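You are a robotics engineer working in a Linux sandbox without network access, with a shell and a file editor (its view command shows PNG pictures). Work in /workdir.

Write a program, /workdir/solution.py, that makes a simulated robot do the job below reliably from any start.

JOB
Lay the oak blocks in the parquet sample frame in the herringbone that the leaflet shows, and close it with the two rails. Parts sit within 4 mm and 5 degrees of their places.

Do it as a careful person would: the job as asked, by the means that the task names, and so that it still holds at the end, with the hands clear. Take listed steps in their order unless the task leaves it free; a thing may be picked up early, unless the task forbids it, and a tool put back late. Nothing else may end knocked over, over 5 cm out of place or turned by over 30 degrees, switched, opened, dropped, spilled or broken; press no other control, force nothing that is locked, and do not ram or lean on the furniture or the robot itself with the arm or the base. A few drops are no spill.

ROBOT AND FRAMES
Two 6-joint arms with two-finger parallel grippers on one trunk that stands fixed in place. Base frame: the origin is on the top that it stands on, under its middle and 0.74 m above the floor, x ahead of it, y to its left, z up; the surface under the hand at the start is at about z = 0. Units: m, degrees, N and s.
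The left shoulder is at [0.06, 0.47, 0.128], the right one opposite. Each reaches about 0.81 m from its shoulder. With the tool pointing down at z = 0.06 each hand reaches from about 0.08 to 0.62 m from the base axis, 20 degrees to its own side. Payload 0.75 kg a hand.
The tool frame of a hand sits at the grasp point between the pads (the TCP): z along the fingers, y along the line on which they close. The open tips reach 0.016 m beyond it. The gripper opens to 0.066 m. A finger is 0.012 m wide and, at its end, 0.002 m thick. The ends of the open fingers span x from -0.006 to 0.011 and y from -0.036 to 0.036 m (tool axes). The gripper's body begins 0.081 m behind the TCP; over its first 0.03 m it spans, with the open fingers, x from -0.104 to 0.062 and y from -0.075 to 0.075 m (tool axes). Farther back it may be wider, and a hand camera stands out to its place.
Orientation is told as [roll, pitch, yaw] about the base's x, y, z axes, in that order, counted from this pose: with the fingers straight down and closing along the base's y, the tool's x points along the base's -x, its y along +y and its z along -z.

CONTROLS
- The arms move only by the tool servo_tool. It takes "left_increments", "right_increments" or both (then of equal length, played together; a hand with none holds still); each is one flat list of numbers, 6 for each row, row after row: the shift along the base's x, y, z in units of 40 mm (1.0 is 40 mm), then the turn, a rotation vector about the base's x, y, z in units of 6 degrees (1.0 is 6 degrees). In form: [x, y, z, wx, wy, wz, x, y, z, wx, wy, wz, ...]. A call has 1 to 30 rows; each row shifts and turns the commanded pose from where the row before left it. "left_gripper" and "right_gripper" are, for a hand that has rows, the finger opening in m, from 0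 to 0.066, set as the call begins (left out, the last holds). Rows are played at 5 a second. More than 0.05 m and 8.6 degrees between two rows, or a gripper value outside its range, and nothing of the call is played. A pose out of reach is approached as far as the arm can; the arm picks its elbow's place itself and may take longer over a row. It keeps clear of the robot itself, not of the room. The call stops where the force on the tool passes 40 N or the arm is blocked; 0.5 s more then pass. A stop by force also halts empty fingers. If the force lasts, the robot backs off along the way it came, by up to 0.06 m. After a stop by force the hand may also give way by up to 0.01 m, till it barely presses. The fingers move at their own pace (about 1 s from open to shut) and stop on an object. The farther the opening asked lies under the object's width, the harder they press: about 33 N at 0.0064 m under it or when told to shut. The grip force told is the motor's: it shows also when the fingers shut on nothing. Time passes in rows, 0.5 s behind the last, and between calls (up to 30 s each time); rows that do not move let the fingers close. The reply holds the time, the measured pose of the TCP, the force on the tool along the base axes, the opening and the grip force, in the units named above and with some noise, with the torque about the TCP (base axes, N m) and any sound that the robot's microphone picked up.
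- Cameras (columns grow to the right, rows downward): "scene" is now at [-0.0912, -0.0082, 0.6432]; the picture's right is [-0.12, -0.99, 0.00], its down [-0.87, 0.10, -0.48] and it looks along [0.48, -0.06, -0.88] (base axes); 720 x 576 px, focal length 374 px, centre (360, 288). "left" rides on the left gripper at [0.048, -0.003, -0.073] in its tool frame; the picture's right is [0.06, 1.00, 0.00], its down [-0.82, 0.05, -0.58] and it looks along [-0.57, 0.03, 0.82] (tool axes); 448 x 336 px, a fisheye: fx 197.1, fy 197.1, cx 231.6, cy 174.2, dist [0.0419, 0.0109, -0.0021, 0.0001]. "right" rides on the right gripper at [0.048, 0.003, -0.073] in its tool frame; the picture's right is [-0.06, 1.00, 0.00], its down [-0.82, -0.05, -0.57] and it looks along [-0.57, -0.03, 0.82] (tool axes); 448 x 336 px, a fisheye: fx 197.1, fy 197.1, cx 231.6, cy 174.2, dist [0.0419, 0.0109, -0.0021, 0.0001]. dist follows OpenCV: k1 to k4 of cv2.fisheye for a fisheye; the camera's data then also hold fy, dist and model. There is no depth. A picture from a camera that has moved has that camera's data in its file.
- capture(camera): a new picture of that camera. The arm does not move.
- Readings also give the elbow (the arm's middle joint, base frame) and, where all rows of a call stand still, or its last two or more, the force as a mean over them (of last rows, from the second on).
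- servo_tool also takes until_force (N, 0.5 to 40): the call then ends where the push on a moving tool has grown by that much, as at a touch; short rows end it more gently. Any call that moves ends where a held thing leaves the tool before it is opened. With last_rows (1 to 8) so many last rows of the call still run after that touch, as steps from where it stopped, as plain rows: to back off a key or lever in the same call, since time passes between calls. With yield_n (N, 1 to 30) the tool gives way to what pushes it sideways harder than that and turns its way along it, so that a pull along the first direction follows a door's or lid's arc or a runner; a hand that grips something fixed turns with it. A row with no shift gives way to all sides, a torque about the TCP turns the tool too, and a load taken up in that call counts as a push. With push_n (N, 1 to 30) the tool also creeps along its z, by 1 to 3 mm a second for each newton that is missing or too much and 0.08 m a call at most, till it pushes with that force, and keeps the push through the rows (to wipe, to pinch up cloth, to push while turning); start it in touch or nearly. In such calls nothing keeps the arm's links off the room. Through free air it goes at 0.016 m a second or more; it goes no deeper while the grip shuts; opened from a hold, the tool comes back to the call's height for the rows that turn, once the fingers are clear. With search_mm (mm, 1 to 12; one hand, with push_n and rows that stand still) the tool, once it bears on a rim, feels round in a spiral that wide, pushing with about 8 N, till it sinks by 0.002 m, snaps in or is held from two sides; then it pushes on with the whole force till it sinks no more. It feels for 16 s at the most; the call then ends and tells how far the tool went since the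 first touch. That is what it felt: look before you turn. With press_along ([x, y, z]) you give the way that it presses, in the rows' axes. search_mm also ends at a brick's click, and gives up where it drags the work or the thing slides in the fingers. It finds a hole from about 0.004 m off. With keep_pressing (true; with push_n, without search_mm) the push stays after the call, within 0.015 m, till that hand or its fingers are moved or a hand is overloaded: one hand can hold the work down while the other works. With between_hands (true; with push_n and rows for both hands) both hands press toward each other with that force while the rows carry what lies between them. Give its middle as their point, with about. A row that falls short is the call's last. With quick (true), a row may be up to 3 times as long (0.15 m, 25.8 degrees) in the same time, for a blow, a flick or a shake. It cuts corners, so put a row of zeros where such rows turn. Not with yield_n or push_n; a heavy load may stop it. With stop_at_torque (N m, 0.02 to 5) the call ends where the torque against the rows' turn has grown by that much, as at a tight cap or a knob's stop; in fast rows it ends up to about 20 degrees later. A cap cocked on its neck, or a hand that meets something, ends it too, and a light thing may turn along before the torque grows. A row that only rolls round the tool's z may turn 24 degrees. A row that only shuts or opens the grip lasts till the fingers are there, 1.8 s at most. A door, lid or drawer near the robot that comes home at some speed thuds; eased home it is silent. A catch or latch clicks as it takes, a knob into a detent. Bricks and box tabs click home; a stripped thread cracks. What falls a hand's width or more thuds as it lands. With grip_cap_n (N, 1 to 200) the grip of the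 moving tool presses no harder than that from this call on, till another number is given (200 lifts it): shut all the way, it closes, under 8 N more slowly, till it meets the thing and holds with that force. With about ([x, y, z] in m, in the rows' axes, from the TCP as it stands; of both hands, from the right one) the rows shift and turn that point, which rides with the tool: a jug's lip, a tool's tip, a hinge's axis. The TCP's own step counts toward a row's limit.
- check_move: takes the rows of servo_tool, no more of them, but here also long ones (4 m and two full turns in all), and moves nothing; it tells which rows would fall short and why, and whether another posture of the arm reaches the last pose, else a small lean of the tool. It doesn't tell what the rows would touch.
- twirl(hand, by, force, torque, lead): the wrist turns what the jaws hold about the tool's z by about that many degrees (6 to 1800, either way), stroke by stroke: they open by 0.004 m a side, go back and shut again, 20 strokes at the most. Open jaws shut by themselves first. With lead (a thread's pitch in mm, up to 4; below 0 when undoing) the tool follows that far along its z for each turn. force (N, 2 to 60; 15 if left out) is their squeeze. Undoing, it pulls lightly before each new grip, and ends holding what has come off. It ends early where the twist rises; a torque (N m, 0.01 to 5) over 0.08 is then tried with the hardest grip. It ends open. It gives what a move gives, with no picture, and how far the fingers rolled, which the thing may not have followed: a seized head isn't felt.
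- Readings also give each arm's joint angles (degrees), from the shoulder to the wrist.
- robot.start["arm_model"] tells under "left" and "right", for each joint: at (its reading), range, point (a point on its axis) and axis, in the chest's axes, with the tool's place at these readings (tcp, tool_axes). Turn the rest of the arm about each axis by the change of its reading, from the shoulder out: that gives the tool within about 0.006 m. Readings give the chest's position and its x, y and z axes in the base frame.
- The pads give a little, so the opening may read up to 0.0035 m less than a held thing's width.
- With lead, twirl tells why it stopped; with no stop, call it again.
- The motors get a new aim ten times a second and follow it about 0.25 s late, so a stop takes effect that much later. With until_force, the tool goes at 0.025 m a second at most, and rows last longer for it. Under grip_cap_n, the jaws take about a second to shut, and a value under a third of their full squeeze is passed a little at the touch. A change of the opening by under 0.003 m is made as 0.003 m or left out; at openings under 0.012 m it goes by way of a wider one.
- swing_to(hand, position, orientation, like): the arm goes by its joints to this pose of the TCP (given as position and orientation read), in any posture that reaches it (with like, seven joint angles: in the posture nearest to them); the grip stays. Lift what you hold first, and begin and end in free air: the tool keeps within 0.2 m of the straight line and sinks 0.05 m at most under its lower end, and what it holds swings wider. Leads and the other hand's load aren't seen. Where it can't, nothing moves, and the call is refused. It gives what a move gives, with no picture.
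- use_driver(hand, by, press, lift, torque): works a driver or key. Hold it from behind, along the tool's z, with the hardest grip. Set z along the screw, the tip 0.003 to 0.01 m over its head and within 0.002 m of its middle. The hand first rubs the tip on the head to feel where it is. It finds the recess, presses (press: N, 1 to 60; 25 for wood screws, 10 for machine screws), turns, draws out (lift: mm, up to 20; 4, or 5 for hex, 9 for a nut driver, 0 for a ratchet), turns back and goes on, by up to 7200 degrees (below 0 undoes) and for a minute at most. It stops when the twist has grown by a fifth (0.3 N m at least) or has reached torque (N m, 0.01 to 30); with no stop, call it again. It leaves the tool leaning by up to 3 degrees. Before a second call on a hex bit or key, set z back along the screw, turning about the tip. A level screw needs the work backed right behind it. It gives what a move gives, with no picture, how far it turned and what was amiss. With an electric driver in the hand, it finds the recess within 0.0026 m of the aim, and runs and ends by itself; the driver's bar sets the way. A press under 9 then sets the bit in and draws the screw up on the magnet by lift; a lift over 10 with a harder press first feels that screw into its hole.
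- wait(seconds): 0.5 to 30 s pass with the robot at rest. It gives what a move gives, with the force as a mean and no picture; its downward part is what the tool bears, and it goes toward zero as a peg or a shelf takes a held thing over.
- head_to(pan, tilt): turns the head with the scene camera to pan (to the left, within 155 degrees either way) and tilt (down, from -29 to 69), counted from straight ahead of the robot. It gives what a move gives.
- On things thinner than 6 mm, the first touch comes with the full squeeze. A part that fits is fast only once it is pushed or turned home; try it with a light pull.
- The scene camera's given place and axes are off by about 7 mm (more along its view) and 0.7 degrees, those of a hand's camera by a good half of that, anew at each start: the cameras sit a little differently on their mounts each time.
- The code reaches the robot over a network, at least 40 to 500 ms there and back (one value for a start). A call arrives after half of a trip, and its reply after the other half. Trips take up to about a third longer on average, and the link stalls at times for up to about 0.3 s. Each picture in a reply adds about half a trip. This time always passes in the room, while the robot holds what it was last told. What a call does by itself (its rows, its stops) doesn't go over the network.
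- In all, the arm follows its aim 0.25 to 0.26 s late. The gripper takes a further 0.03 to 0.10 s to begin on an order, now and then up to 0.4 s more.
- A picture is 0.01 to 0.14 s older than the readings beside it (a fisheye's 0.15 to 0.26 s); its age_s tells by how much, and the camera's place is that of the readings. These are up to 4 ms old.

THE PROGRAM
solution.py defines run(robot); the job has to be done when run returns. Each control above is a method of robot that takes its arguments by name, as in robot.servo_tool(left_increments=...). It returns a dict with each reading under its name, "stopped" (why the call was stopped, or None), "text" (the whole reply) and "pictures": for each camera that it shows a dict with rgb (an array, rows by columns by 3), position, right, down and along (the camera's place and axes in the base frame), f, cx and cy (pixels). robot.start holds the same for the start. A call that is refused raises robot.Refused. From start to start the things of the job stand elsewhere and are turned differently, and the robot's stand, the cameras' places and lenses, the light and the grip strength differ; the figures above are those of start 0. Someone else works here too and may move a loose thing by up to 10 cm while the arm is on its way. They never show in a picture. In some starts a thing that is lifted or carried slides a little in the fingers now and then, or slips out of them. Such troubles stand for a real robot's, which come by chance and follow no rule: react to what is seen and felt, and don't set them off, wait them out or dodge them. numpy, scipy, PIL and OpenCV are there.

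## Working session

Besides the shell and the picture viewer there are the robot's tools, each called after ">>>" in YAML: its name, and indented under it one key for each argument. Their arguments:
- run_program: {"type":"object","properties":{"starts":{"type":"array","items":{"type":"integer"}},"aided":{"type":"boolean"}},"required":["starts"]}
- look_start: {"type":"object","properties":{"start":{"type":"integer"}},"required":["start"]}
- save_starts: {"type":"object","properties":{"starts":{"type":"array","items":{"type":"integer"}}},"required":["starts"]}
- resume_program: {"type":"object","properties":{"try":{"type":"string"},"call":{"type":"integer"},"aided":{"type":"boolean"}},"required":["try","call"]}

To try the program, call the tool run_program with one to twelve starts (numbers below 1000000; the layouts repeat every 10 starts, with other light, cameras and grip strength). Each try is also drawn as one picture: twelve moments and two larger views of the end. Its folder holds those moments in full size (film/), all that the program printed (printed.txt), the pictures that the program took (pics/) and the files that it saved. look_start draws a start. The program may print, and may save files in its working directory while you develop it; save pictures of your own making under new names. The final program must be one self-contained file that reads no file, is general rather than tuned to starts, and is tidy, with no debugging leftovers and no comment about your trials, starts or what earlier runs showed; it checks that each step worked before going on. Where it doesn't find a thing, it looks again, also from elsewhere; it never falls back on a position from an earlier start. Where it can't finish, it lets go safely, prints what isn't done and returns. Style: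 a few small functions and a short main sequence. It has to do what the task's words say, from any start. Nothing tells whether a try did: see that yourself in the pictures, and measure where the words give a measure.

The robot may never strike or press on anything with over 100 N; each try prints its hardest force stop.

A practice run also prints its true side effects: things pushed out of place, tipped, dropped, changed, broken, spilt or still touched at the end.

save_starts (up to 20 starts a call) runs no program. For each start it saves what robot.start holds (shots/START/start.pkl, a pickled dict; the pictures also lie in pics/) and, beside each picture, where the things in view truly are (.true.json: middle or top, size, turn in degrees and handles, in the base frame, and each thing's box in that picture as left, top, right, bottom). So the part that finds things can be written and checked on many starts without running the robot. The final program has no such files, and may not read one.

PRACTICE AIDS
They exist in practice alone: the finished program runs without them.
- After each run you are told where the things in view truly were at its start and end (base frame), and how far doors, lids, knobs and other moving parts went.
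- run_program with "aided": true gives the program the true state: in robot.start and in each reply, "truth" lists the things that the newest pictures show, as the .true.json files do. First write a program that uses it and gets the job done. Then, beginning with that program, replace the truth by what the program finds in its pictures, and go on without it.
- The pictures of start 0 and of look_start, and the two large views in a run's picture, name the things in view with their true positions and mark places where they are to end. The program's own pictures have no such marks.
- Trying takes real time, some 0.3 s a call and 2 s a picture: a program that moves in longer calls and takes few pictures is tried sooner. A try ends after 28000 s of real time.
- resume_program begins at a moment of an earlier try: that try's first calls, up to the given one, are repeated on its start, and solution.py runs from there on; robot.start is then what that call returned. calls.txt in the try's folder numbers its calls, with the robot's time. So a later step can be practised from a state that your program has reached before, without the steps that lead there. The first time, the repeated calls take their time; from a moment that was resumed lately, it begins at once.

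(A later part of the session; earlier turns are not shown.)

```bash
cd /workdir; cat src/c_vision.py src/d_survey.py
```

```text
# ---------------------------------------------------------------- cameras and edge fitting

COLOUR = {"light": (165, 139, 100), "dark": (86, 65, 49), "rail": (118, 80, 48),
          "board": (152, 128, 91), "peg": (152, 128, 91), "table": (74, 90, 76), "paper": (185, 178, 160)}
LEAFLET_FROM = 0.44
SHADE = np.array([0.95, 1.03, 1.18])
SKY = np.array([(np.sqrt(u) * np.cos(2.4 * k), np.sqrt(u) * np.sin(2.4 * k), np.sqrt(1 - u))
                for k, u in enumerate(np.linspace(0.03, 0.97, 20))])
CONTRAST = np.array([[1 / 3, 1 / 3, 1 / 3], [2.5, -2.5, 0], [0, 1, -1]], np.float32).T


class View:
    """A picture with its camera's pose T and a mask of the pixels that show the room."""

    def __init__(self, picture):
        self.rgb = picture["rgb"].astype(np.float32)
        self.tone = self.rgb @ CONTRAST
        axes = np.column_stack([picture[k] for k in ("right", "down", "along")])
        self.T = pose(picture["position"], Rotation.from_matrix(axes).as_rotvec())
        self.f = np.array([picture["f"], picture.get("fy", picture["f"])])
        self.c = np.array([picture["cx"], picture["cy"]]) - 0.5
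        self.angle = np.linspace(0, 1.5, 1500)
        if "dist" in picture:
            self.radius = self.angle * np.polyval(np.r_[picture["dist"][::-1], 1], self.angle ** 2)
        else:
            self.radius = np.tan(self.angle)
        self.clear = np.zeros(self.rgb.shape[:2], np.uint8)
        self.clear[2:-2, 2:-2] = 1
        if "dist" in picture:
            v, u = np.indices(self.clear.shape)
            self.clear[np.hypot(u - self.c[0], v - self.c[1]) > 1.12 * self.f[0]] = 0

    @property
    def eye(self):
        return self.T[:3, 3]

    def project(self, points):
        p = (np.asarray(points) - self.eye) @ self.T[:3, :3]
        r = norm(p[..., :2]) + 1e-12
        scale = np.interp(np.arctan2(r, p[..., 2]), self.angle, self.radius) / r
        return p[..., :2] * scale[..., None] * self.f + self.c

    def rays(self, pixels):
        p = (pixels - self.c) / self.f
        r = norm(p) + 1e-12
        angle = np.interp(r, self.radius, self.angle)
        return np.c_[p * (np.sin(angle) / r)[:, None], np.cos(angle)] @ self.T[:3, :3].T

    def shows(self, pixels):
        return sample(self.clear, pixels, cv2.INTER_NEAREST) > 0


def sample(image, pixels, how=cv2.INTER_LINEAR):
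    grid = np.asarray(pixels, np.float32)
    if grid.ndim == 2:
        return cv2.remap(image, grid[None], None, how)[0]
    return cv2.remap(image, grid, None, how)


def look_of(view, pixels, boxes):
    """What the model shows at these pixels: the box's index, and its tone without and with the leaflet behind."""
    rays = view.rays(pixels)
    depth, index = cast(view.eye, rays, boxes)
    depth = np.minimum(depth, view.eye[2] / np.maximum(-rays[:, 2], 0.01))
    spots = view.eye + rays * (depth[:, None] - 0.2 * MM)
    lit = np.ones((len(spots), len(SKY)), bool)
    for box in boxes:
        near = np.flatnonzero((box.distance(spots) < 0.05) & (spots[:, 2] < box.corners()[:, 2].max()))
        hit = cast(spots[near].repeat(len(SKY), 0), np.tile(SKY, (len(near), 1)), [box])[1]
        lit[near] &= hit.reshape(-1, len(SKY)) < 0
    base = np.array([COLOUR[b.wood] for b in boxes] + [COLOUR["table"]])[index]
    behind = (index < 0) & (spots[:, 0] > LEAFLET_FROM) & (np.abs(spots[:, 1]) < 0.8 * spots[:, 0])
    base = np.stack([base, np.where(behind[:, None], COLOUR["paper"], base)], 1)
    in_hand = np.interp(depth, (0.106, 0.12), (1, 0))
    light = 0.75 * in_hand + (1 - in_hand) * np.minimum(lit.mean(1), np.interp(depth, (0.085, 0.14), (0.7, 1)))
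    return index, (base * light[:, None, None] ** SHADE) @ CONTRAST


def edge_points(view, group, others, spacing):
    """Visible points on the group's edges: normal in the picture, step in tone, box, and whether on one of its ends."""
    points, tangents, owner, on_end = [], [], [], []
    for k, box in enumerate(group):
        corners = box.corners()
        for a, b in CUBE_EDGES:
            edge = corners[b] - corners[a]
            n = int(norm(edge) * view.f[0] / norm(view.eye - (corners[a] + edge / 2)) / spacing)
            n = min(max(n, 2), 60)
            points.append(corners[a] + np.outer((np.arange(n) + 0.5) / n, edge))
            tangents += [edge / norm(edge)] * n
            owner += [k] * n
            on_end += [a ^ b != 4] * n
    points, tangents, owner, on_end = np.vstack(points), np.array(tangents), np.array(owner), np.array(on_end)
    pixels = view.project(points)
    along = view.project(points + 0.1 * MM * tangents) - pixels
    normals = along[:, ::-1] * (1, -1) / (norm(along)[:, None] + 1e-12)
    boxes, distance = list(group) + list(others), norm(points - view.eye)
    seen = cast(view.eye, (points - view.eye) / distance[:, None], boxes)[0] > distance - 0.3 * MM
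    keep, woods = seen & view.shows(pixels), np.array([box.wood for box in group])[owner]
    for k, box in enumerate(boxes):
        seam = (box.distance(points) < 2 * MM) & (owner != k) & (woods == box.wood)
        keep &= ~seam
    points, pixels, normals, owner, on_end = (column[keep] for column in (points, pixels, normals, owner, on_end))
    if not len(points):
        return points, normals, points, owner, on_end
    (front, ahead), (back, behind) = (look_of(view, pixels + s * 1.2 * normals, boxes) for s in (1, -1))
    keep = ((front == owner) | (back == owner)) & (norm(ahead - behind).min(1) > 22)
    return [column[keep] for column in (points, normals, ahead - behind, owner, on_end)]


def edge_evidence(view, pixels, normals, steps, reach):
    """The best few offsets along each normal where the picture has such a step, and how well each matches."""
    offsets = np.arange(-reach - 3, reach + 3.1, 0.5)
    line = pixels[:, None] + offsets[:, None] * normals[:, None]
    side = normals[:, None, ::-1] * (1, -1)
    profile = sum(sample(view.tone, line + s * side) for s in (-1, 0, 1)) / 3
    t = np.arange(-5, 6)
    kernel = t * np.exp(-t ** 2 / 6)
    change = cv2.filter2D(profile, -1, (kernel / kernel[6:].sum() * 1.3)[None])
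    size = norm(steps)[:, None]
    rise = np.einsum("nsc,nkc->nsk", change, steps) / size
    match = np.clip(rise / np.minimum(size, 70) * 1.5, 0, 1) ** 2 * (rise / (norm(change)[..., None] + 3)) ** 2
    rise, match = rise.max(2), match.max(2)
    blocked = cv2.dilate(np.uint8(~view.shows(line)), np.ones((1, 7), np.uint8)) > 0
    before, after = np.roll(rise, 1, 1), np.roll(rise, -1, 1)
    match[(rise <= before) | (rise < after) | blocked | (np.abs(offsets) > reach)] = 0
    exact = offsets + 0.25 * (after - before) / np.maximum(2 * rise - before - after, 1e-6)
    best = np.argsort(-match, 1)[:, :4]
    return np.take_along_axis(exact, best, 1), np.take_along_axis(match, best, 1)


def pixel_rates(view, points, normals, pivot):
    """How far each point moves along its normal, in pixels, for a shift or a turn about the pivot."""
    here = view.project(points)
    g = np.stack([((view.project(points + 1e-5 * e) - here) * normals).sum(1) / 1e-5 for e in np.eye(3)], 1)
    return np.c_[g, np.cross(points - pivot, g)]


def search(rates, offsets, match, rng):
    """Coarse random search, in units of the prior's spread, for the motion that lays most points on edges."""
    mean, spread = np.zeros(rates.shape[1]), np.eye(rates.shape[1])
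    pick = rng.permutation(len(rates))[:250]
    rates, offsets, match = rates[pick], offsets[pick], match[pick]
    span = int(np.abs(offsets[match > 0]).max(initial=0)) + 12
    miss = np.arange(-span, span + 1)[None, :, None] - offsets[:, None]
    for width in (3.0, 2.5, 2.0, 1.5, 1.2):
        table = (match[:, None] * np.exp(-(miss / width) ** 2 / 2)).max(2)
        tries = mean + rng.standard_normal((2000, len(mean))) @ spread.T
        cells = np.clip(np.rint(tries @ rates.T).astype(int) + span, 0, 2 * span)
        score = table[np.arange(len(rates)), cells].mean(1) - 0.002 * (tries ** 2).sum(1)
        elite = tries[np.argsort(-score)[:30]]
        mean = elite[:8].mean(0)
        spread = np.linalg.cholesky((elite - mean).T @ (elite - mean) / 30 + 1e-5 * np.eye(len(mean)))
    return mean


def spread_of(shift, turn, axes=np.eye(4)):
    """Columns for the likely shifts along and turns about a pose's axes; those that are zero are left out."""
    sizes = np.r_[np.broadcast_to(shift, 3), np.broadcast_to(turn, 3)]
    return np.kron(np.eye(2), axes[:3, :3]) @ np.diag(sizes)[:, sizes > 0]


def sliding(shift, turn):
    return spread_of((shift, shift, 0), (0, 0, turn))


class Freedom:
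    """A way in which some boxes, or a view, may be off: the spread's columns are shifts and turns about the first."""

    def __init__(self, things, spread):
        self.things, self.spread, self.homes = things, spread, [thing.T for thing in things]
        self.pivot, self.covariance = things[0].T[:3, 3], spread @ spread.T
        self.set(np.zeros(spread.shape[1]))

    def set(self, z):
        self.z, self.step = z, self.spread @ z
        for thing, home in zip(self.things, self.homes):
            thing.T = nudge(self.step, self.pivot) @ home

    def rates(self, view, points, normals, owners):
        moved = np.array([owner in self.things for owner in owners]) * 1.0 - (view in self.things)
        return moved[:, None] * pixel_rates(view, points, normals, self.pivot + self.step[:3]) @ self.spread


def fit_edges(view, boxes, others, freedoms, reach=0):
    """Use the freedoms to lay the boxes' edges on the picture's; the others only hide things.

    With a reach (pixels), the first freedom is searched that widely first. Gives for each box, for its
    sides and for its ends, how many of the visible edge points were found and how many there are.
    """
    rng, tally = np.random.default_rng(0), {box: np.zeros((2, 2), int) for box in boxes}
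    ends = np.cumsum([0] + [len(f.z) for f in freedoms])
    z = np.concatenate([f.z for f in freedoms])
    for width in [reach] * (2 if reach > 20 else 1 if reach > 6 else 0) + [6, 4]:
        points, normals, steps, index, on_end = edge_points(view, boxes, others, 8 if width > 6 else 4)
        if len(points) < 6:
            break
        offsets, match = edge_evidence(view, view.project(points), normals, steps, width)
        rates = np.hstack([f.rates(view, points, normals, [boxes[k] for k in index]) for f in freedoms])
        offsets = offsets + (rates @ z)[:, None]
        if width > 6:
            z[:ends[1]] = search(rates[:, :ends[1]], offsets - (rates[:, ends[1]:] @ z[ends[1]:])[:, None], match, rng)
        for sigma in (2.5, 2.0, 1.5, 1.0, 0.7, 0.7) if width > 4 else (1.0, 0.7, 0.6, 0.6, 0.6):
            near = match * np.exp(-((offsets - (rates @ z)[:, None]) / sigma) ** 2 / 2)
            total = near.sum(1) + 1e-9
            weighted = rates.T * total / (total + 0.15) / (2 * sigma ** 2)
            covariance = np.linalg.inv(weighted @ rates + np.eye(len(z)))
            z = covariance @ weighted @ ((near * offsets).sum(1) / total)
        for f, a, b in zip(freedoms, ends, ends[1:]):
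            f.set(z[a:b].copy())
            f.covariance = f.spread @ covariance[a:b, a:b] @ f.spread.T
        found = ((match > 0.12) & (np.abs(offsets - (rates @ z)[:, None]) < 1.2)).any(1)
        for k, box in enumerate(boxes):
            tally[box][:] = [(found[on].sum(), on.sum()) for on in ((index == k) & ~on_end, (index == k) & on_end)]
    return tally


def support(tally, *boxes):
    """The share of these boxes' edge points, or of all, that lie on an edge of the picture."""
    found, total = np.sum([tally[box] for box in boxes or tally], (0, 1))
    return found / max(total, 12)


def agreement(tally, box):
    """Like the support, but the box's ends count as much as its sides."""
    return np.mean([(found + 2) / (total + 2) for found, total in tally[box]])


def vanished(tally, box):
    """Whether the box should show plainly, but does not."""
    faint = tally[box][:, 1].sum() > 50 and support(tally, box) < 0.45
    return faint or any(found + 5 < 0.28 * (total + 5) for found, total in tally[box])


def confirmed(tally, box):
    """Whether the picture shows the box there, with its sides as well as its ends."""
    return support(tally, box) > 0.6 and all(found > 0.35 * total or total < 5 for found, total in tally[box])


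TIP = MM * np.array([8.5, 0.5, 16])
FINGER = MM * np.array([(9.5, -0.5, 16.5), (-2, -0.5, 16.5), (9.5, 1.5, 16.5), (-2, 1.5, 16.5), (16, 10.5, -12),
                        (23, 20, -39), (-14, 0, -22), (-26, 5, -57)])
KNUCKLE = MM * np.array([(18, 5, -36), (24, 20, -39), (29.5, 23, -47), (29.5, 27, -55), (27, 31, -65),
                         (13, 31, -72), (-26, 6, -57), (-28, 31, -72), (0, 5, -72)])


def mask_fingers(view, tool, opening):
    """Take the two fingers out of the view's clear area."""
    for side in (1, -1):
        for piece in (FINGER, KNUCKLE):
            points = (piece + (0, opening / 2, 0)) * (1, side, 1)
            points = ((points[:, None] + points) / 2).reshape(-1, 3)
            hull = cv2.convexHull(np.int32(np.rint(view.project(apply(tool, points)))))
            cv2.fillConvexPoly(view.clear, hull, 0)
            cv2.polylines(view.clear, [hull], True, 0, 2)


def find_fingertip(view, guess, side):
    """The pixel of a dark fingertip's corner against the light board, or None."""
    x, y = np.meshgrid(np.arange(-26, 26, 0.25), np.arange(-26, 26, 0.25))
    pixels = np.stack([x, y], -1) + guess
    patch = cv2.GaussianBlur(sample(view.rgb, pixels).mean(2), (0, 0), 1.5)
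    dark, light = np.percentile(patch, [1, 75])
    count, labels, stats, _ = cv2.connectedComponentsWithStats(np.uint8(patch < (dark + light) / 2))
    if count < 2 or light < 1.8 * dark:
        return None
    finger = labels == 1 + stats[1:, cv2.CC_STAT_AREA].argmax()
    outward = -side * 0.6 * x[finger] - 0.8 * y[finger]
    corner = pixels[finger][outward > outward.max() - 0.3].mean(0)
    return corner if np.abs(corner - guess).max() < 24 else None
# ---------------------------------------------------------------- finding things in a picture

GRID = 2 * MM
GRID_X, GRID_Y = np.arange(0.0, 0.72, GRID), np.arange(-0.72, 0.72, GRID)


def ramp(value, low, high):
    return np.clip((value - low) / (high - low), 0, 1)


def from_above(view, height):
    """The pixel that shows each cell of the grid at this height."""
    x, y = np.meshgrid(GRID_X, GRID_Y, indexing="ij")
    return view.project(np.stack([x, y, np.full_like(x, height)], -1))


def colour_maps(view):
    """For each wood, and for the table, how much each pixel looks like it."""
    rgb = cv2.GaussianBlur(view.rgb, (0, 0), 0.6) + 2
    pixels = from_above(view, 0)[40:260, 110:-110].reshape(-1, 2)[::7]
    seen = sample(rgb, pixels)[view.shows(pixels)]
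    green = seen[seen[:, 1] > 1.05 * seen[:, 0]]
    if len(green) > 100:
        rgb = rgb * np.float32(COLOUR["table"] / np.median(green, 0))
    level, red, warm = rgb.mean(2), np.log(rgb[..., 0] / rgb[..., 1]), np.log(rgb[..., 0] / rgb[..., 2])
    wood = ramp(red, -0.02, 0.06) * ramp(level, 28, 42)
    orange, pale = ramp(warm, 0.61, 0.74), ramp(level - 250 * red, 46, 68)
    maps = {"light": wood * (1 - orange) * pale, "dark": wood * (1 - orange) * (1 - pale),
            "rail": wood * orange, "table": ramp(red, -0.02, -0.1) * ramp(level, 15, 35)}
    return {name: np.float32(value * view.clear) for name, value in maps.items()}


def best_rectangles(inside, outside, size, count):
    """The likeliest x, y, yaw of a rectangle that is full of the first map and rimmed by the second."""
    half = size[:2] / GRID / 2
    core = cv2.blur(inside, (int(half[1] * 1.4),) * 2) > 0.6
    seeds = np.argwhere(core[::2, ::2]) * 2.0
    if not len(seeds):
        return []
    seeds = seeds[::len(seeds) // 6000 + 1]
    long, across = np.linspace(-1, 1, 9), np.linspace(-1, 1, 4)
    body = np.array([(a, b) for a in long for b in across]) * (half - 1.5)
    rim = np.array([(a, b) for a in long * 0.9 for b in (-1, 1)] + [(a, b) for a in (-1, 1) for b in long * 0.6])
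    rim = rim * half + np.trunc(rim) * 3
    yaws, scores = np.arange(0, np.pi, min(0.17, 2.5 / half[0])), []
    for yaw in yaws:
        turn = flat(yaw=yaw)[:2, :2].T
        filled, rimmed = (sample(layer, (seeds[:, None] + points @ turn)[..., ::-1]).mean(1)
                          for layer, points in ((inside, body), (outside, rim)))
        scores.append(filled * (0.3 + rimmed))
    score, yaw, kept = np.max(scores, 0), yaws[np.argmax(scores, 0)], []
    while len(kept) < count and score.max() > 0.25:
        k = score.argmax()
        kept.append((*(seeds[k] * GRID + (GRID_X[0], GRID_Y[0])), yaw[k]))
        score[norm(seeds - seeds[k]) < 12] = 0
    return kept


def outline(view, boxes, grow):
    """A mask of the pixels that the boxes cover."""
    mask = np.zeros(view.clear.shape, np.uint8)
    for box in boxes:
        corners = box.corners()
        points = view.project(((corners[:, None] + corners) / 2).reshape(-1, 3))
        cv2.fillConvexPoly(mask, cv2.convexHull(np.int32(np.rint(points))), 1)
    return cv2.dilate(mask, np.ones((2 * grow + 1,) * 2, np.uint8)) > 0


def table_shows(view, maps, box):
    """Whether the table is to be seen where the box's top should be."""
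    top = apply(box.T, box.section() * (0.9, 0.6, 0) + (0, 0, box.size[2] / 2))
    return sample(maps["table"], view.project(top)).mean() > 0.12


def find_frame(view, maps):
    """The frame's pose, found by its long wall, or None; it is too high or low by as much as the camera's place is."""
    wall, best = FRAME[1], (0.6, None)
    orange = sample(maps["rail"], from_above(view, FLOOR + THICK))
    for x, y, yaw in best_rectangles(orange, 1 - orange, wall.size, 6):
        for T in same_poses(wall.at(flat(x, y, wall.centre[2], yaw))):
            boxes = [box.at(T @ inv(wall.T) @ box.T) for box in FRAME]
            score = support(fit_edges(view, boxes, [], [Freedom(boxes, spread_of(12 * MM, (0, 0, 2 * DEG)))], 21))
            if score > best[0]:
                best = (score, boxes[1].T @ inv(wall.T))
        if best[0] > 0.85:
            break
    return best[1]


def find_on_table(view, maps, kinds, known):
    """Parts of these kinds that lie flat on the table, apart from the known boxes."""
    above, found = from_above(view, THICK), []
    bulky = cv2.morphologyEx(np.uint8(sample(maps["table"], above) < 0.5), cv2.MORPH_OPEN,
                             cv2.getStructuringElement(cv2.MORPH_ELLIPSE, (61, 61)))
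    kinds = sorted(kinds, key=lambda box: (("light", "rail", "dark").index(box.wood), -box.size[0]))
    while kinds:
        kind, wanted = kinds[0], sum(alike(kinds[0], other) for other in kinds)
        kinds = kinds[wanted:]
        own = sample(maps[kind.wood] * ~outline(view, known + found, 1), above) * (1 - bulky)
        rim = (1 - sample(maps[kind.wood], above) + sample(maps["table"], above)) / 2
        tried = []
        for x, y, yaw in best_rectangles(np.float32(own), rim, kind.size, wanted + 1):
            box = kind.at(flat(x, y, THICK / 2, yaw))
            tally = fit_edges(view, [box], known + found, [Freedom([box], sliding(4 * MM, 5 * DEG))], 7)
            around = outline(view, [box], 3) & ~outline(view, [box] + known + found, 1)
            tried.append((agreement(tally, box) + 0.5 * maps["table"][around].sum() / max(around.sum(), 1), box))
        for score, box in sorted(tried, key=lambda t: -t[0]):
            apart = all(other.distance(box.centre) > 5 * MM for other in found)
            if wanted and score > 1.08 and apart and not table_shows(view, maps, box):
                found.append(box)
                wanted -= 1
    return found


def overview(view):
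    """The room from above, in logarithms so that a change of the light only shifts them."""
    return np.log(sample(cv2.GaussianBlur(view.rgb, (0, 0), 0.9), from_above(view, 0.03)) + 15)


def changed_spots(view, maps, earlier, kind):
    """Rough poses for a part of this kind, where there is wood that an earlier overview did not show."""
    change = overview(view) - earlier
    change = np.abs(change - np.median(change[60:260, 200:-200], (0, 1))).max(2)
    wood = sample(maps["light"] + maps["dark"] + maps["rail"], from_above(view, 0.03))
    new = cv2.morphologyEx(np.float32(ramp(change, 0.05, 0.12) * wood), cv2.MORPH_OPEN, np.ones((2, 2)))
    new = cv2.morphologyEx(new, cv2.MORPH_CLOSE, cv2.getStructuringElement(cv2.MORPH_ELLIPSE, (15, 15)))
    return [flat(x, y, 0.02, yaw) for x, y, yaw in best_rectangles(new, 1 - new, kind.size, 3)]


def resting_poses(part, others, count=120):
    """The different ways in which the part may have come to rest on the others, about where it is thought to be."""
    rng, cells = np.random.default_rng(0), np.arange(-0.22, 0.22, GRID)
    ground = np.stack(np.meshgrid(cells, cells, [0]), -1).reshape(-1, 3) + part.centre * (1, 1, 0)
    sky = part.centre * (1, 1, 0) + (0, 0, 30)
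    heights = np.float32(np.maximum(30 * (1 - cast(sky, ground - sky, others)[0]), 0)).reshape(len(cells), -1)
    steep = np.arcsin(min(0.045 / part.size[0], 0.7))
    tilts = np.array(list(product(np.linspace(-40, 40, 17) * DEG, np.linspace(-steep, steep, 19))))
    turns, ways = Rotation.from_euler("xy", tilts).as_matrix(), {}
    for size in (part.size, part.rolled().size):
        grid = product(np.linspace(-0.5, 0.5, max(int(size[0] / 0.012), 5)), (-0.5, -0.25, 0, 0.25, 0.5), [-0.5])
        bottom = np.array(list(grid)) * size @ turns.transpose(0, 2, 1)
        for k in range(count):
            x, y, yaw = rng.standard_normal(3) * (9 * MM, 9 * MM, 0.15 * min(0.1 / size[0], 1)) * np.sqrt(k / count)
            T = flat(x, y, 0, yaw_of(part.T) + yaw + (np.pi / 2 * (k % 2) if size[0] < 1.5 * CELL else 0))
            under = sample(heights, (apply(T, bottom)[..., :2] - cells[0]) / GRID, cv2.INTER_NEAREST)
            middle = (under - bottom[..., 2]).max(1)
            best = (middle + 2 * MM * norm(tilts)).argmin()
            T[:3, :3], T[:3, 3] = T[:3, :3] @ turns[best], np.r_[part.centre[:2] + (x, y), middle[best]]
            key = np.rint(np.r_[middle[best] / 0.007, T[:2, 2] / 0.17, size[2] / MM, k % 2 * (size[0] < 1.5 * CELL)])
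            ways.setdefault(tuple(key), Box(part.wood, size, T))
    return list(ways.values())


def leeway(part, shift):
    """How a part's pose may be off: within its plane, and also in height and tilt unless it lies level."""
    if part.level:
        return sliding(shift, shift / 0.08)
    return spread_of((shift, shift, 3 * MM), (6 * DEG, 3 * MM / part.size[0] * 2, shift / 0.08), part.T)


def find_fallen(view, part, others):
    """The resting pose near the part's that fits the picture best, or None."""
    best = (0, None)
    others = [box for box in others if box.distance(part.centre) < part.size[0] / 2 + 0.08]
    for box in resting_poses(part, others):
        tally = fit_edges(view, [box], others, [Freedom([box], leeway(box, 7 * MM))], 24)
        found, total = tally[box].sum(0)
        score = (found - 2 * (total - found)) * (1.1 if box.level else 1)
        if score > best[0] and confirmed(tally, box):
            best = (score, box)
    return best[1]
```

```bash
cd /workdir; cat src/e_arm.py src/f_bench.py
```

```text
# ---------------------------------------------------------------- the arms

DOWN = pose(turn=(0, np.pi, 0))
GRIP = DOWN @ pose((-3 * MM, 0, -16 * MM))
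JOINTS = [0, 1, 3, 4, 5, 6]
PLAY, PLAY_PER_METRE = DEG * np.array([0.15, 0.2, 0.31, 0.19, 0.14, 0.11]), DEG * np.array([0, 1.15, 0, 0, 0, 0])
DROOP = 0.028
FOOT = (0, 20, 40, 60, 120, 160), (0.152, 0.164, 0.181, 0.193, 0.193, 0.174)
POLE, OPEN = 0.12, 66 * MM


def upright(x, y, z, yaw=0.0):
    """The tool's pose with the fingers straight down and the middle of their tips at this point."""
    return flat(x, y, z, yaw) @ GRIP


def tips_of(tool):
    return (tool @ inv(GRIP))[:3, 3]


def raised(T, height):
    return flat(z=height) @ T


def drawn_back(tool, distance):
    return tool @ flat(z=-distance)


class Chain:
    """An arm's kinematics, from the model that the robot gives."""

    def __init__(self, start, name):
        model = start["arm_model"][name]
        chest = pose(start["chest position"], Rotation.from_matrix(np.transpose(start["chest axes"])).as_rotvec())
        self.zero = DEG * np.array(model["at"])[JOINTS]
        self.limits = DEG * np.array(model["range"])[JOINTS].T + DEG * np.array([[4], [-4]])
        self.points = apply(chest, model["point"])[JOINTS]
        self.axes = np.array(model["axis"])[JOINTS] @ chest[:3, :3].T
        self.axes /= norm(self.axes)[:, None]
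        self.tool = chest @ pose(model["tcp"], Rotation.from_matrix(np.transpose(model["tool_axes"])).as_rotvec())

    def forward(self, q):
        """The tool's pose at these joint angles, and its shift and turn for each joint."""
        turns = Rotation.from_rotvec(self.axes * (q - self.zero)[:, None]).as_matrix()
        R, t, axes, points = np.eye(3), np.zeros(3), [], []
        for axis, point, turn in zip(self.axes, self.points, turns):
            axes.append(R @ axis)
            points.append(R @ point + t)
            R, t = R @ turn, t + R @ (point - turn @ point)
        T = np.eye(4)
        T[:3, :3], T[:3, 3] = R @ self.tool[:3, :3], R @ self.tool[:3, 3] + t
        return T, np.vstack([np.cross(axes, T[:3, 3] - np.array(points)).T, np.transpose(axes)])

    def solve(self, goal, q):
        """The joint angles near q that reach the goal, or None."""
        for _ in range(30):
            T, J = self.forward(q)
            error = gap(T, goal)
            if np.abs(error).max() < 2e-5:
                return q if np.all((self.limits[0] < q) & (q < self.limits[1])) else None
            step = np.linalg.solve(J.T @ J + 1e-6 * np.eye(6), J.T @ error)
            q = q + step / max(1, np.abs(step).max() / 0.4)
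        return None


class Trouble(Exception):
    """A step did not work out."""


class Arm:
    """One arm. It learns how far its readings and its camera are off, and makes up for its joints' friction.

    The unknowns in self.errors are the camera's mount (6), the shoulder's place (6) and three terms for each joint.
    """

    def __init__(self, robot, name):
        self.robot, self.name, self.side = robot, name, 1 if name == "left" else -1
        self.chain = Chain(robot.start, name)
        self.shoulder, self.park = self.chain.points[1], upright(0.25, 0.55 * self.side, 0.26)
        self.errors = np.zeros(30)
        self.doubt = np.diag(np.r_[[3 * MM] * 3, [0.4 * DEG] * 3, 8 * MM, 8 * MM, 4 * MM, 0.5 * DEG, 0.5 * DEG, DEG,
                                   [2 * DEG] * 6, [0.5 * DEG] * 12] ** 2)
        self.take(robot.start)
        self.command, self.sag = self.reading, np.r_[0, 0, DROOP * self.radius(self.reading), 0, 0, 0]
        self.load, self.in_hand, self.aim = None, None, self.park

    def take(self, reply):
        """Keep a reply's readings."""
        turn = Rotation.from_euler("xyz", reply[f"{self.name}_orientation"], degrees=True).as_rotvec()
        self.reading = pose(reply[f"{self.name}_position"], turn) @ DOWN
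        self.opening = reply[f"{self.name}_grip_width"]
        q = DEG * np.array(reply[f"{self.name}_joint angles"])[JOINTS]
        T, J = self.chain.forward(q)
        self.q = q + np.linalg.solve(J.T @ J + 1e-6 * np.eye(6), J.T @ gap(T, self.reading))

    def error_rates(self, q):
        """The pose read at q, and how each unknown shifts and turns the true tool away from it."""
        T, J = self.chain.forward(q)
        shoulder = np.eye(6)
        shoulder[:3, 3:] = np.cross(np.eye(3), T[:3, 3] - self.shoulder).T
        return T, np.hstack([np.zeros((6, 6)), shoulder, J, J * np.sin(q), J * np.cos(q)])

    @property
    def tool(self):
        """Where the tool truly is."""
        T, rates = self.error_rates(self.q)
        return nudge(rates @ self.errors, T[:3, 3]) @ T

    def radius(self, goal):
        return norm(goal[:2, 3] - self.shoulder[:2])

    def swing(self, goal):
        return np.arctan2(*(goal[:3, 3] - self.shoulder)[1::-1])

    def roll(self, goal):
        """How far the wrist is turned at this pose, seen from above."""
        return wrapped(yaw_of(goal @ DOWN) - self.swing(goal))

    def joints_for(self, goal, q=None):
        """The joint readings at which the tool is truly at the goal, or None."""
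        if q is None:
            q = np.r_[-self.side * self.swing(goal), 0.2, 1.6, 0, 1.3, self.side * self.roll(goal)]
        for _ in range(2):
            T, rates = self.error_rates(q)
            q = self.chain.solve(nudge(-rates @ self.errors, goal[:3, 3]) @ goal, q)
            if q is None:
                return None
        return q

    def reaches(self, *goals):
        """Whether the tool gets to these poses with something to spare, clear of the arm's foot and the head's pole."""
        for goal in goals:
            roll = abs(self.roll(goal)) / DEG
            q = self.joints_for(goal) if self.radius(goal) < 0.575 and roll < 162 else None
            if q is None:
                return False
            wrist = drawn_back(self.chain.forward(q)[0], 0.1)
            if self.radius(wrist) < np.interp(roll, *FOOT) or norm(wrist[:2, 3]) < POLE:
                return False
        return True

    def path(self, goals, speed):
        """Joint angles, row by row, along straight lines through the goals, easing in and out."""
        poses = [self.tool] + list(goals)
        legs = [gap(a, b) for a, b in zip(poses, poses[1:])]
        ends = np.cumsum([0] + [max(norm(leg[:3]), 0.25 * norm(leg[3:]), 1e-6) for leg in legs])
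        q, done, stride, rows = self.q, 0.0, 4 * MM, []
        while done < ends[-1] - 1e-8:
            k = np.searchsorted(ends, done + 1e-9) - 1
            stride = min(speed / 5, 2 * stride, max(0.55 * (ends[-1] - done), 2 * MM))
            done = min(done + stride, ends[k + 1])
            share = (done - ends[k]) / (ends[k + 1] - ends[k])
            q = self.joints_for(nudge(legs[k] * share, poses[k][:3, 3]) @ poses[k], q)
            if q is None:
                raise Trouble(f"the {self.name} arm does not reach far enough")
            rows.append(q)
        return rows

    def send(self, commands, opening=None):
        """Play these commanded poses; tells whether they were played to the end."""
        options = {} if opening is None else {f"{self.name}_gripper": float(np.clip(opening, 0, OPEN))}
        rows = []
        for command in commands:
            step = gap(self.command, command) / np.repeat([40 * MM, 6 * DEG], 3)
            parts = int(max(norm(step[:3]), norm(step[3:])) / 1.2) + 1
            rows += [step / parts] * parts
            self.command = command
        for k in range(0, len(rows), 30):
            reply = self.robot.servo_tool(**{f"{self.name}_increments": np.ravel(rows[k:k + 30]).tolist()}, **options)
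            self.take(reply)
            halted = reply["stopped"] or "out of reach" in reply["text"]
            if halted:
                self.command = self.reading
            if self.load and (not self.holds() or "left the tool" in reply["text"]):
                part, self.load = self.load, None
                part.T = self.tool @ self.in_hand
                raise Trouble(f"the {name_of(part)} slipped out of the {self.name} hand")
            if halted:
                return False
        return True

    def holds(self):
        return abs(self.opening + 1.5 * MM - self.load.size[1]) < 4 * MM

    def depth(self):
        """How far under the held part's top the fingertips are."""
        return self.load.size[2] / 2 - tips_of(inv(self.in_hand))[2]

    def sagged(self, T, sign):
        """Where a commanded pose comes to rest but for friction (sign 1), or the other way round (sign -1)."""
        return nudge(sign * (self.sag - (0, 0, DROOP * self.radius(T), 0, 0, 0)), T[:3, 3]) @ T

    def move(self, *goals, speed=0.15, opening=None, touching=False):
        """Move the tool through the goals, leading each joint by the lag that its friction causes."""
        at, way, commands, far, self.aim = self.q, np.zeros(6), [], self.miss(goals[-1]), goals[-1]
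        play = PLAY + PLAY_PER_METRE * self.radius(goals[-1])
        slack = np.linalg.lstsq(self.chain.forward(at)[1], gap(self.reading, self.sagged(self.command, 1)), 0.003)[0]
        order = at + np.clip(slack, -2 * play, 2 * play)
        for q in self.path(goals, speed):
            moving = np.abs(q - at) > 0.04 * DEG
            way, at = np.where(moving, np.sign(q - at), way), np.where(moving, q, at)
            order = np.where(moving, q + way * play, order)
            commands.append(self.sagged(self.chain.forward(order)[0], -1))
        if not self.send(commands, opening) and not touching:
            raise Trouble(f"the {self.name} arm was stopped on its way")
        if not touching:
            lag = self.q - order
            lag += np.where(way != 0, way * play, -np.clip(lag, -play, play))
            self.sag = self.sag + self.chain.forward(self.q)[1] @ lag * min(0.55 + far / 0.1, 1)

    def miss(self, goal, lever=0.06):
        error = gap(self.tool, goal)
        return norm(error[:3]) + lever * norm(error[3:])

    def settle(self, goal, within=2 * MM, lever=0.06, tries=5, opening=None):
        """Move to the goal and correct the tool's pose till it is there; tells whether it is."""
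        for _ in range(tries):
            self.move(goal, speed=0.06, opening=opening)
            if self.miss(goal, lever) < within:
                return True
        return False

    def grip(self, opening):
        self.send([self.command] * 3, opening)

    def picture(self):
        """A new view of the hand's camera, placed as well as is known, and the rates of its pose's unknowns."""
        self.send([self.command])
        view = View(self.robot.capture(camera=self.name)["pictures"][self.name])
        rates, tool = self.error_rates(self.q)[1], self.tool
        mount = inv(self.reading) @ view.T
        view.T = tool @ nudge(self.errors[:6], mount[:3, 3]) @ mount
        mask_fingers(view, tool, self.opening)
        rates[:3] += np.cross(rates[3:].T, view.eye - tool[:3, 3]).T
        rates[:3, :3] = rates[3:, 3:6] = tool[:3, :3]
        return view, rates

    def learn(self, rates, prior, step, left):
        """Kalman update of the unknowns, from the step that a quantity took and the doubt about it before and after."""
        gain = self.doubt @ rates.T @ np.linalg.inv(prior)
        self.errors = self.errors + gain @ step
        self.doubt = self.doubt - gain @ (prior - left) @ gain.T

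    def measure_mount(self):
        """Learn where the camera sits from where the open fingertips show; tells whether both were found."""
        view, rates = self.picture()
        rates[:, 6:] = 0
        tips = apply(self.tool, (TIP + (0, self.opening / 2, 0)) * [(1, 1, 1), (1, -1, 1)])
        corners = [find_fingertip(view, pixel, side) for pixel, side in zip(view.project(tips), (1, -1))]
        if any(corner is None for corner in corners):
            return False
        rates = -pixel_rates(view, tips.repeat(2, 0), np.tile(np.eye(2), (2, 1)), view.eye) @ rates
        prior = rates @ self.doubt @ rates.T + 0.7 ** 2 * np.eye(4)
        self.learn(rates, prior, np.ravel(corners - view.project(tips)), 0)
        return True
# ---------------------------------------------------------------- what is where

HEADROOM = 16 * MM
HEAD_POSES = [(0, 58), (-14, 62), (14, 62), (0, 50)]
CAMERA_SLACK = np.diag(np.repeat([0.4 * MM, 0.1 * DEG], 3) ** 2)
ARM_DRIFT = np.diag(np.r_[np.zeros(6), [0.3 * MM] * 3, np.zeros(3), [0.05 * DEG] * 6, np.zeros(12)] ** 2)


class Bench:
    """The two arms, and where the frame and the parts are as far as the cameras have told."""

    def __init__(self, robot):
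        self.robot, self.arms = robot, [Arm(robot, "left"), Arm(robot, "right")]
        self.frame, self.fixed, self.pegs, self.parts, self.laid = None, [], [], [], {}
        self.head, self.head_error, self.earlier, self.lost, self.failed_aims = None, np.eye(4), None, [], []

    def in_frame(self, box):
        return box.at(self.frame @ box.T)

    def loose(self):
        return [part for part in self.parts if part not in self.laid.values()]

    def missing(self):
        kinds = list(PLACES)
        for part in self.parts:
            kinds.remove(next(kind for kind in kinds if alike(kind, part)))
        return kinds

    def forget(self, part):
        """Count the part as missing from now on, and remember where it was last."""
        self.parts.remove(part)
        self.laid = {kind: laid for kind, laid in self.laid.items() if laid is not part}
        self.lost.append(part.at(flat(*part.centre[:2], 0.02, yaw_of(part.T))))

    def others(self, part):
        return [box for box in self.fixed + self.parts if box is not part]

    def room(self, points, but=None):
        """The distance from each point to the nearest thing."""
        middle = np.reshape(points, (-1, 3)).mean(0)
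        near = [box for box in self.others(but) + self.pegs if box.distance(middle) < 0.2]
        return np.min([box.distance(points) for box in near] + [np.full(np.shape(points)[:-1], 0.1)], 0)

    def ceiling(self, but=None):
        """A height that clears everything on the table."""
        return max([FLOOR + THICK] + [box.corners()[:, 2].max() for box in self.others(but)]) + HEADROOM

    def travel(self, arm, goal, opening=None):
        """Take the hand to the goal over everything, clear of the leaflet and its own foot, with the other hand away."""
        for other in self.arms:
            if other is not arm and (other.side * other.tool[1, 3] < 0.42 or arm.side * goal[1, 3] < -0.1):
                self.park(other)
        here, there = (np.r_[tips_of(T), arm.roll(T) + arm.swing(T)] for T in (arm.tool, goal))
        height, farthest = self.ceiling(arm.load), 0.36
        if arm.load:
            height -= min(arm.load.at(T @ arm.in_hand).corners()[:, 2].min() - tips_of(T)[2] for T in (arm.tool, GRIP))
            farthest = min(farthest, 0.43 - arm.load.size[0] / 2)
        stops = []
        if norm(here[:2] - there[:2]) < 0.03 and abs(here[3] - there[3]) < 0.3:
            height = max(here[2], there[2])
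        else:
            for x, y, z, yaw in np.linspace(here, there, 5):
                out = np.r_[min(x, farthest), y] - arm.shoulder[:2]
                stops.append(upright(*arm.shoulder[:2] + out * max(0.205 / norm(out), 1), max(z, height), yaw))
        start, end = (raised(T, max(height - tips_of(T)[2], 0)) for T in (arm.tool, goal))
        arm.move(start, *stops, end, opening=opening)
        if arm.miss(goal) > 5 * MM:
            arm.move(goal, speed=0.1)

    def park(self, arm):
        if arm.miss(arm.park) > 0.02:
            self.travel(arm, arm.park)

    def head_views(self):
        for head in HEAD_POSES:
            if head != self.head:
                self.head = head
                self.robot.head_to(pan=head[0], tilt=head[1])
            view = View(self.robot.capture(camera="scene")["pictures"]["scene"])
            view.T = view.T @ self.head_error
            yield view

    def locate(self):
        """Find the frame and the parts around it with the head camera, and how far that camera's given place is off."""
        for view in self.head_views():
            maps = colour_maps(view)
            if (frame := find_frame(view, maps)) is not None:
                break
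        else:
            raise Trouble("the frame is not to be seen")
        given, to_table = view.T, pose(-view.T[:3, 2] * frame[2, 3] / view.T[2, 2])
        view.T, self.fixed = to_table @ given, [box.at(to_table @ frame @ box.T) for box in FRAME]
        self.parts = find_on_table(view, maps, PLACES, self.fixed)
        for _ in range(2):
            freedoms = [Freedom([view], spread_of((0, 0, 7 * MM), (0.5 * DEG, 0.5 * DEG, 0)))]
            freedoms += [Freedom(group, sliding(10 * MM, 2 * DEG)) for group in [self.fixed] + [[p] for p in self.parts]]
            fit_edges(view, self.fixed + self.parts, [], freedoms)
        self.frame = self.fixed[0].T @ inv(FRAME[0].T)
        self.pegs = [self.in_frame(peg) for peg in PEGS]
        self.head_error, self.earlier = inv(given) @ view.T, overview(view)

    def survey(self):
        """Check on the loose parts, from ever other places while one is missing; gives guesses for those that stay so."""
        first = None
        for view in chain(self.head_views(), (arm.picture()[0] for arm in self.arms)):
            maps = colour_maps(view)
            first = first or (view, maps)
            fit_edges(view, self.fixed + self.parts, [], [Freedom([view], spread_of(7 * MM, 0.7 * DEG))], 14)
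            for part in self.loose():
                if table_shows(view, maps, part):
                    self.forget(part)
            self.parts += find_on_table(view, maps, self.missing(), self.fixed + self.parts)
            if not self.missing():
                self.earlier, self.lost = overview(first[0]), []
                return []
        return [kind.at(T) for kind in self.missing() for T in changed_spots(*first, self.earlier, kind)] + self.lost[-3:]

    def look(self, arm, part=None, doubt=4 * MM, fallen=False):
        """Take a picture with the hand's camera; learn where the hand is, what it holds, and where the part is."""
        arm.doubt = arm.doubt + ARM_DRIFT
        view, rates = arm.picture()
        if arm.load:
            self.check_load(arm, view)
        prior = rates @ arm.doubt @ rates.T + CAMERA_SLACK
        camera = Freedom([view], np.linalg.cholesky(prior))
        held = [arm.load] if arm.load else []
        others = [p for p in self.parts if p is not part and p is not arm.load and norm(p.centre - view.eye) < 0.35]
        freedoms = [Freedom([p], sliding(2 * MM, DEG) if p in self.loose() else sliding(0.4 * MM, 0.2 * DEG)) for p in others]
        boxes, focus = self.fixed + others, [part] if part else []
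        reach = np.clip(3 * view.f[0] * np.sqrt(np.trace(prior[:3, :3]) / 0.15 ** 2 + np.trace(prior[3:, 3:])), 8, 44)
        tally = fit_edges(view, boxes, focus + held, [camera] + freedoms, reach)
        if part:
            if fallen and (found := find_fallen(view, part, boxes + self.pegs)):
                part.size, part.T = found.size, found.T
            freedoms.insert(0, Freedom([part], leeway(part, doubt)))
            fit_edges(view, [part], boxes, freedoms[:1], 0 if fallen else 30)
            tally = fit_edges(view, boxes + focus, held, [camera] + freedoms)
        self.view, self.tally = view, tally
        if not part and sum(counts[:, 1].sum() for counts in tally.values()) < 40:
            return
        if support(tally) < 0.5 or part and not confirmed(tally, part):
            for freedom in freedoms:
                freedom.set(0 * freedom.z)
            raise Trouble(f"the {arm.name} camera does not show {'the ' + name_of(part) if part else 'what it should'}")
        arm.learn(rates, prior, camera.step, camera.covariance)
        for other in others:
            if vanished(tally, other):
                self.forget(other)
                if other.centre[2] > FLOOR:
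                    raise Trouble(f"a {name_of(other)} is no longer where it was")

    def check_load(self, arm, view):
        """Measure how the part sits in the fingers: about as before, unless a slide fits the picture clearly better."""
        part, tool, best = arm.load, arm.tool, 0.35
        before, fitted = tool @ arm.in_hand, None
        for along, deep, pitch, reach, toll in ((0.7, 0.7, 0.7, 0, 0), (5, 2.5, 5, 24, 0.12)):
            part.T = before
            freedom = Freedom([part], spread_of(MM * np.r_[along, 0.4, deep], DEG * np.r_[0.4, pitch, 0.4], tool))
            tally = fit_edges(view, [part], self.others(part), [freedom], reach)
            score = agreement(tally, part) - toll
            if score > best:
                best, fitted = score, part.T
                self.load_tally = tally
        part.T = before if fitted is None else fitted
        arm.in_hand = inv(tool) @ part.T
        if fitted is None:
            raise Trouble(f"the {name_of(part)} does not sit in the fingers as it should")

    def calibrate(self, arm):
        """Look at the frame from several sides, to learn how far this arm's readings are off."""
        middle = self.fixed[0].centre + (-0.02, 0.07 * arm.side, 0)
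        middle[1] = np.clip(middle[1], arm.shoulder[1] - 0.44, arm.shoulder[1] + 0.44)
        found, seen = False, 0
        for dx, height, yaw, lean in [(0, 0.16, 0, 0), (0, 0.07, 0, 0), (0, 0.1, -80, 0), (-0.02, 0.1, 50, 15),
                                      (-0.03, 0.12, -30, -15), (0, 0.06, -45, 0), (-0.03, 0.2, 20, 0)]:
            goal = upright(middle[0] + dx, middle[1], height, arm.side * yaw * DEG) @ pose(turn=(0, lean * DEG, 0))
            with suppress(Trouble):
                self.travel(arm, goal, OPEN)
                if not found and seen:
                    found = arm.measure_mount()
                self.look(arm)
                seen += 1
            if found and seen > 4:
                return
        raise Trouble(f"the {arm.name} hand could not be measured against the frame")
```

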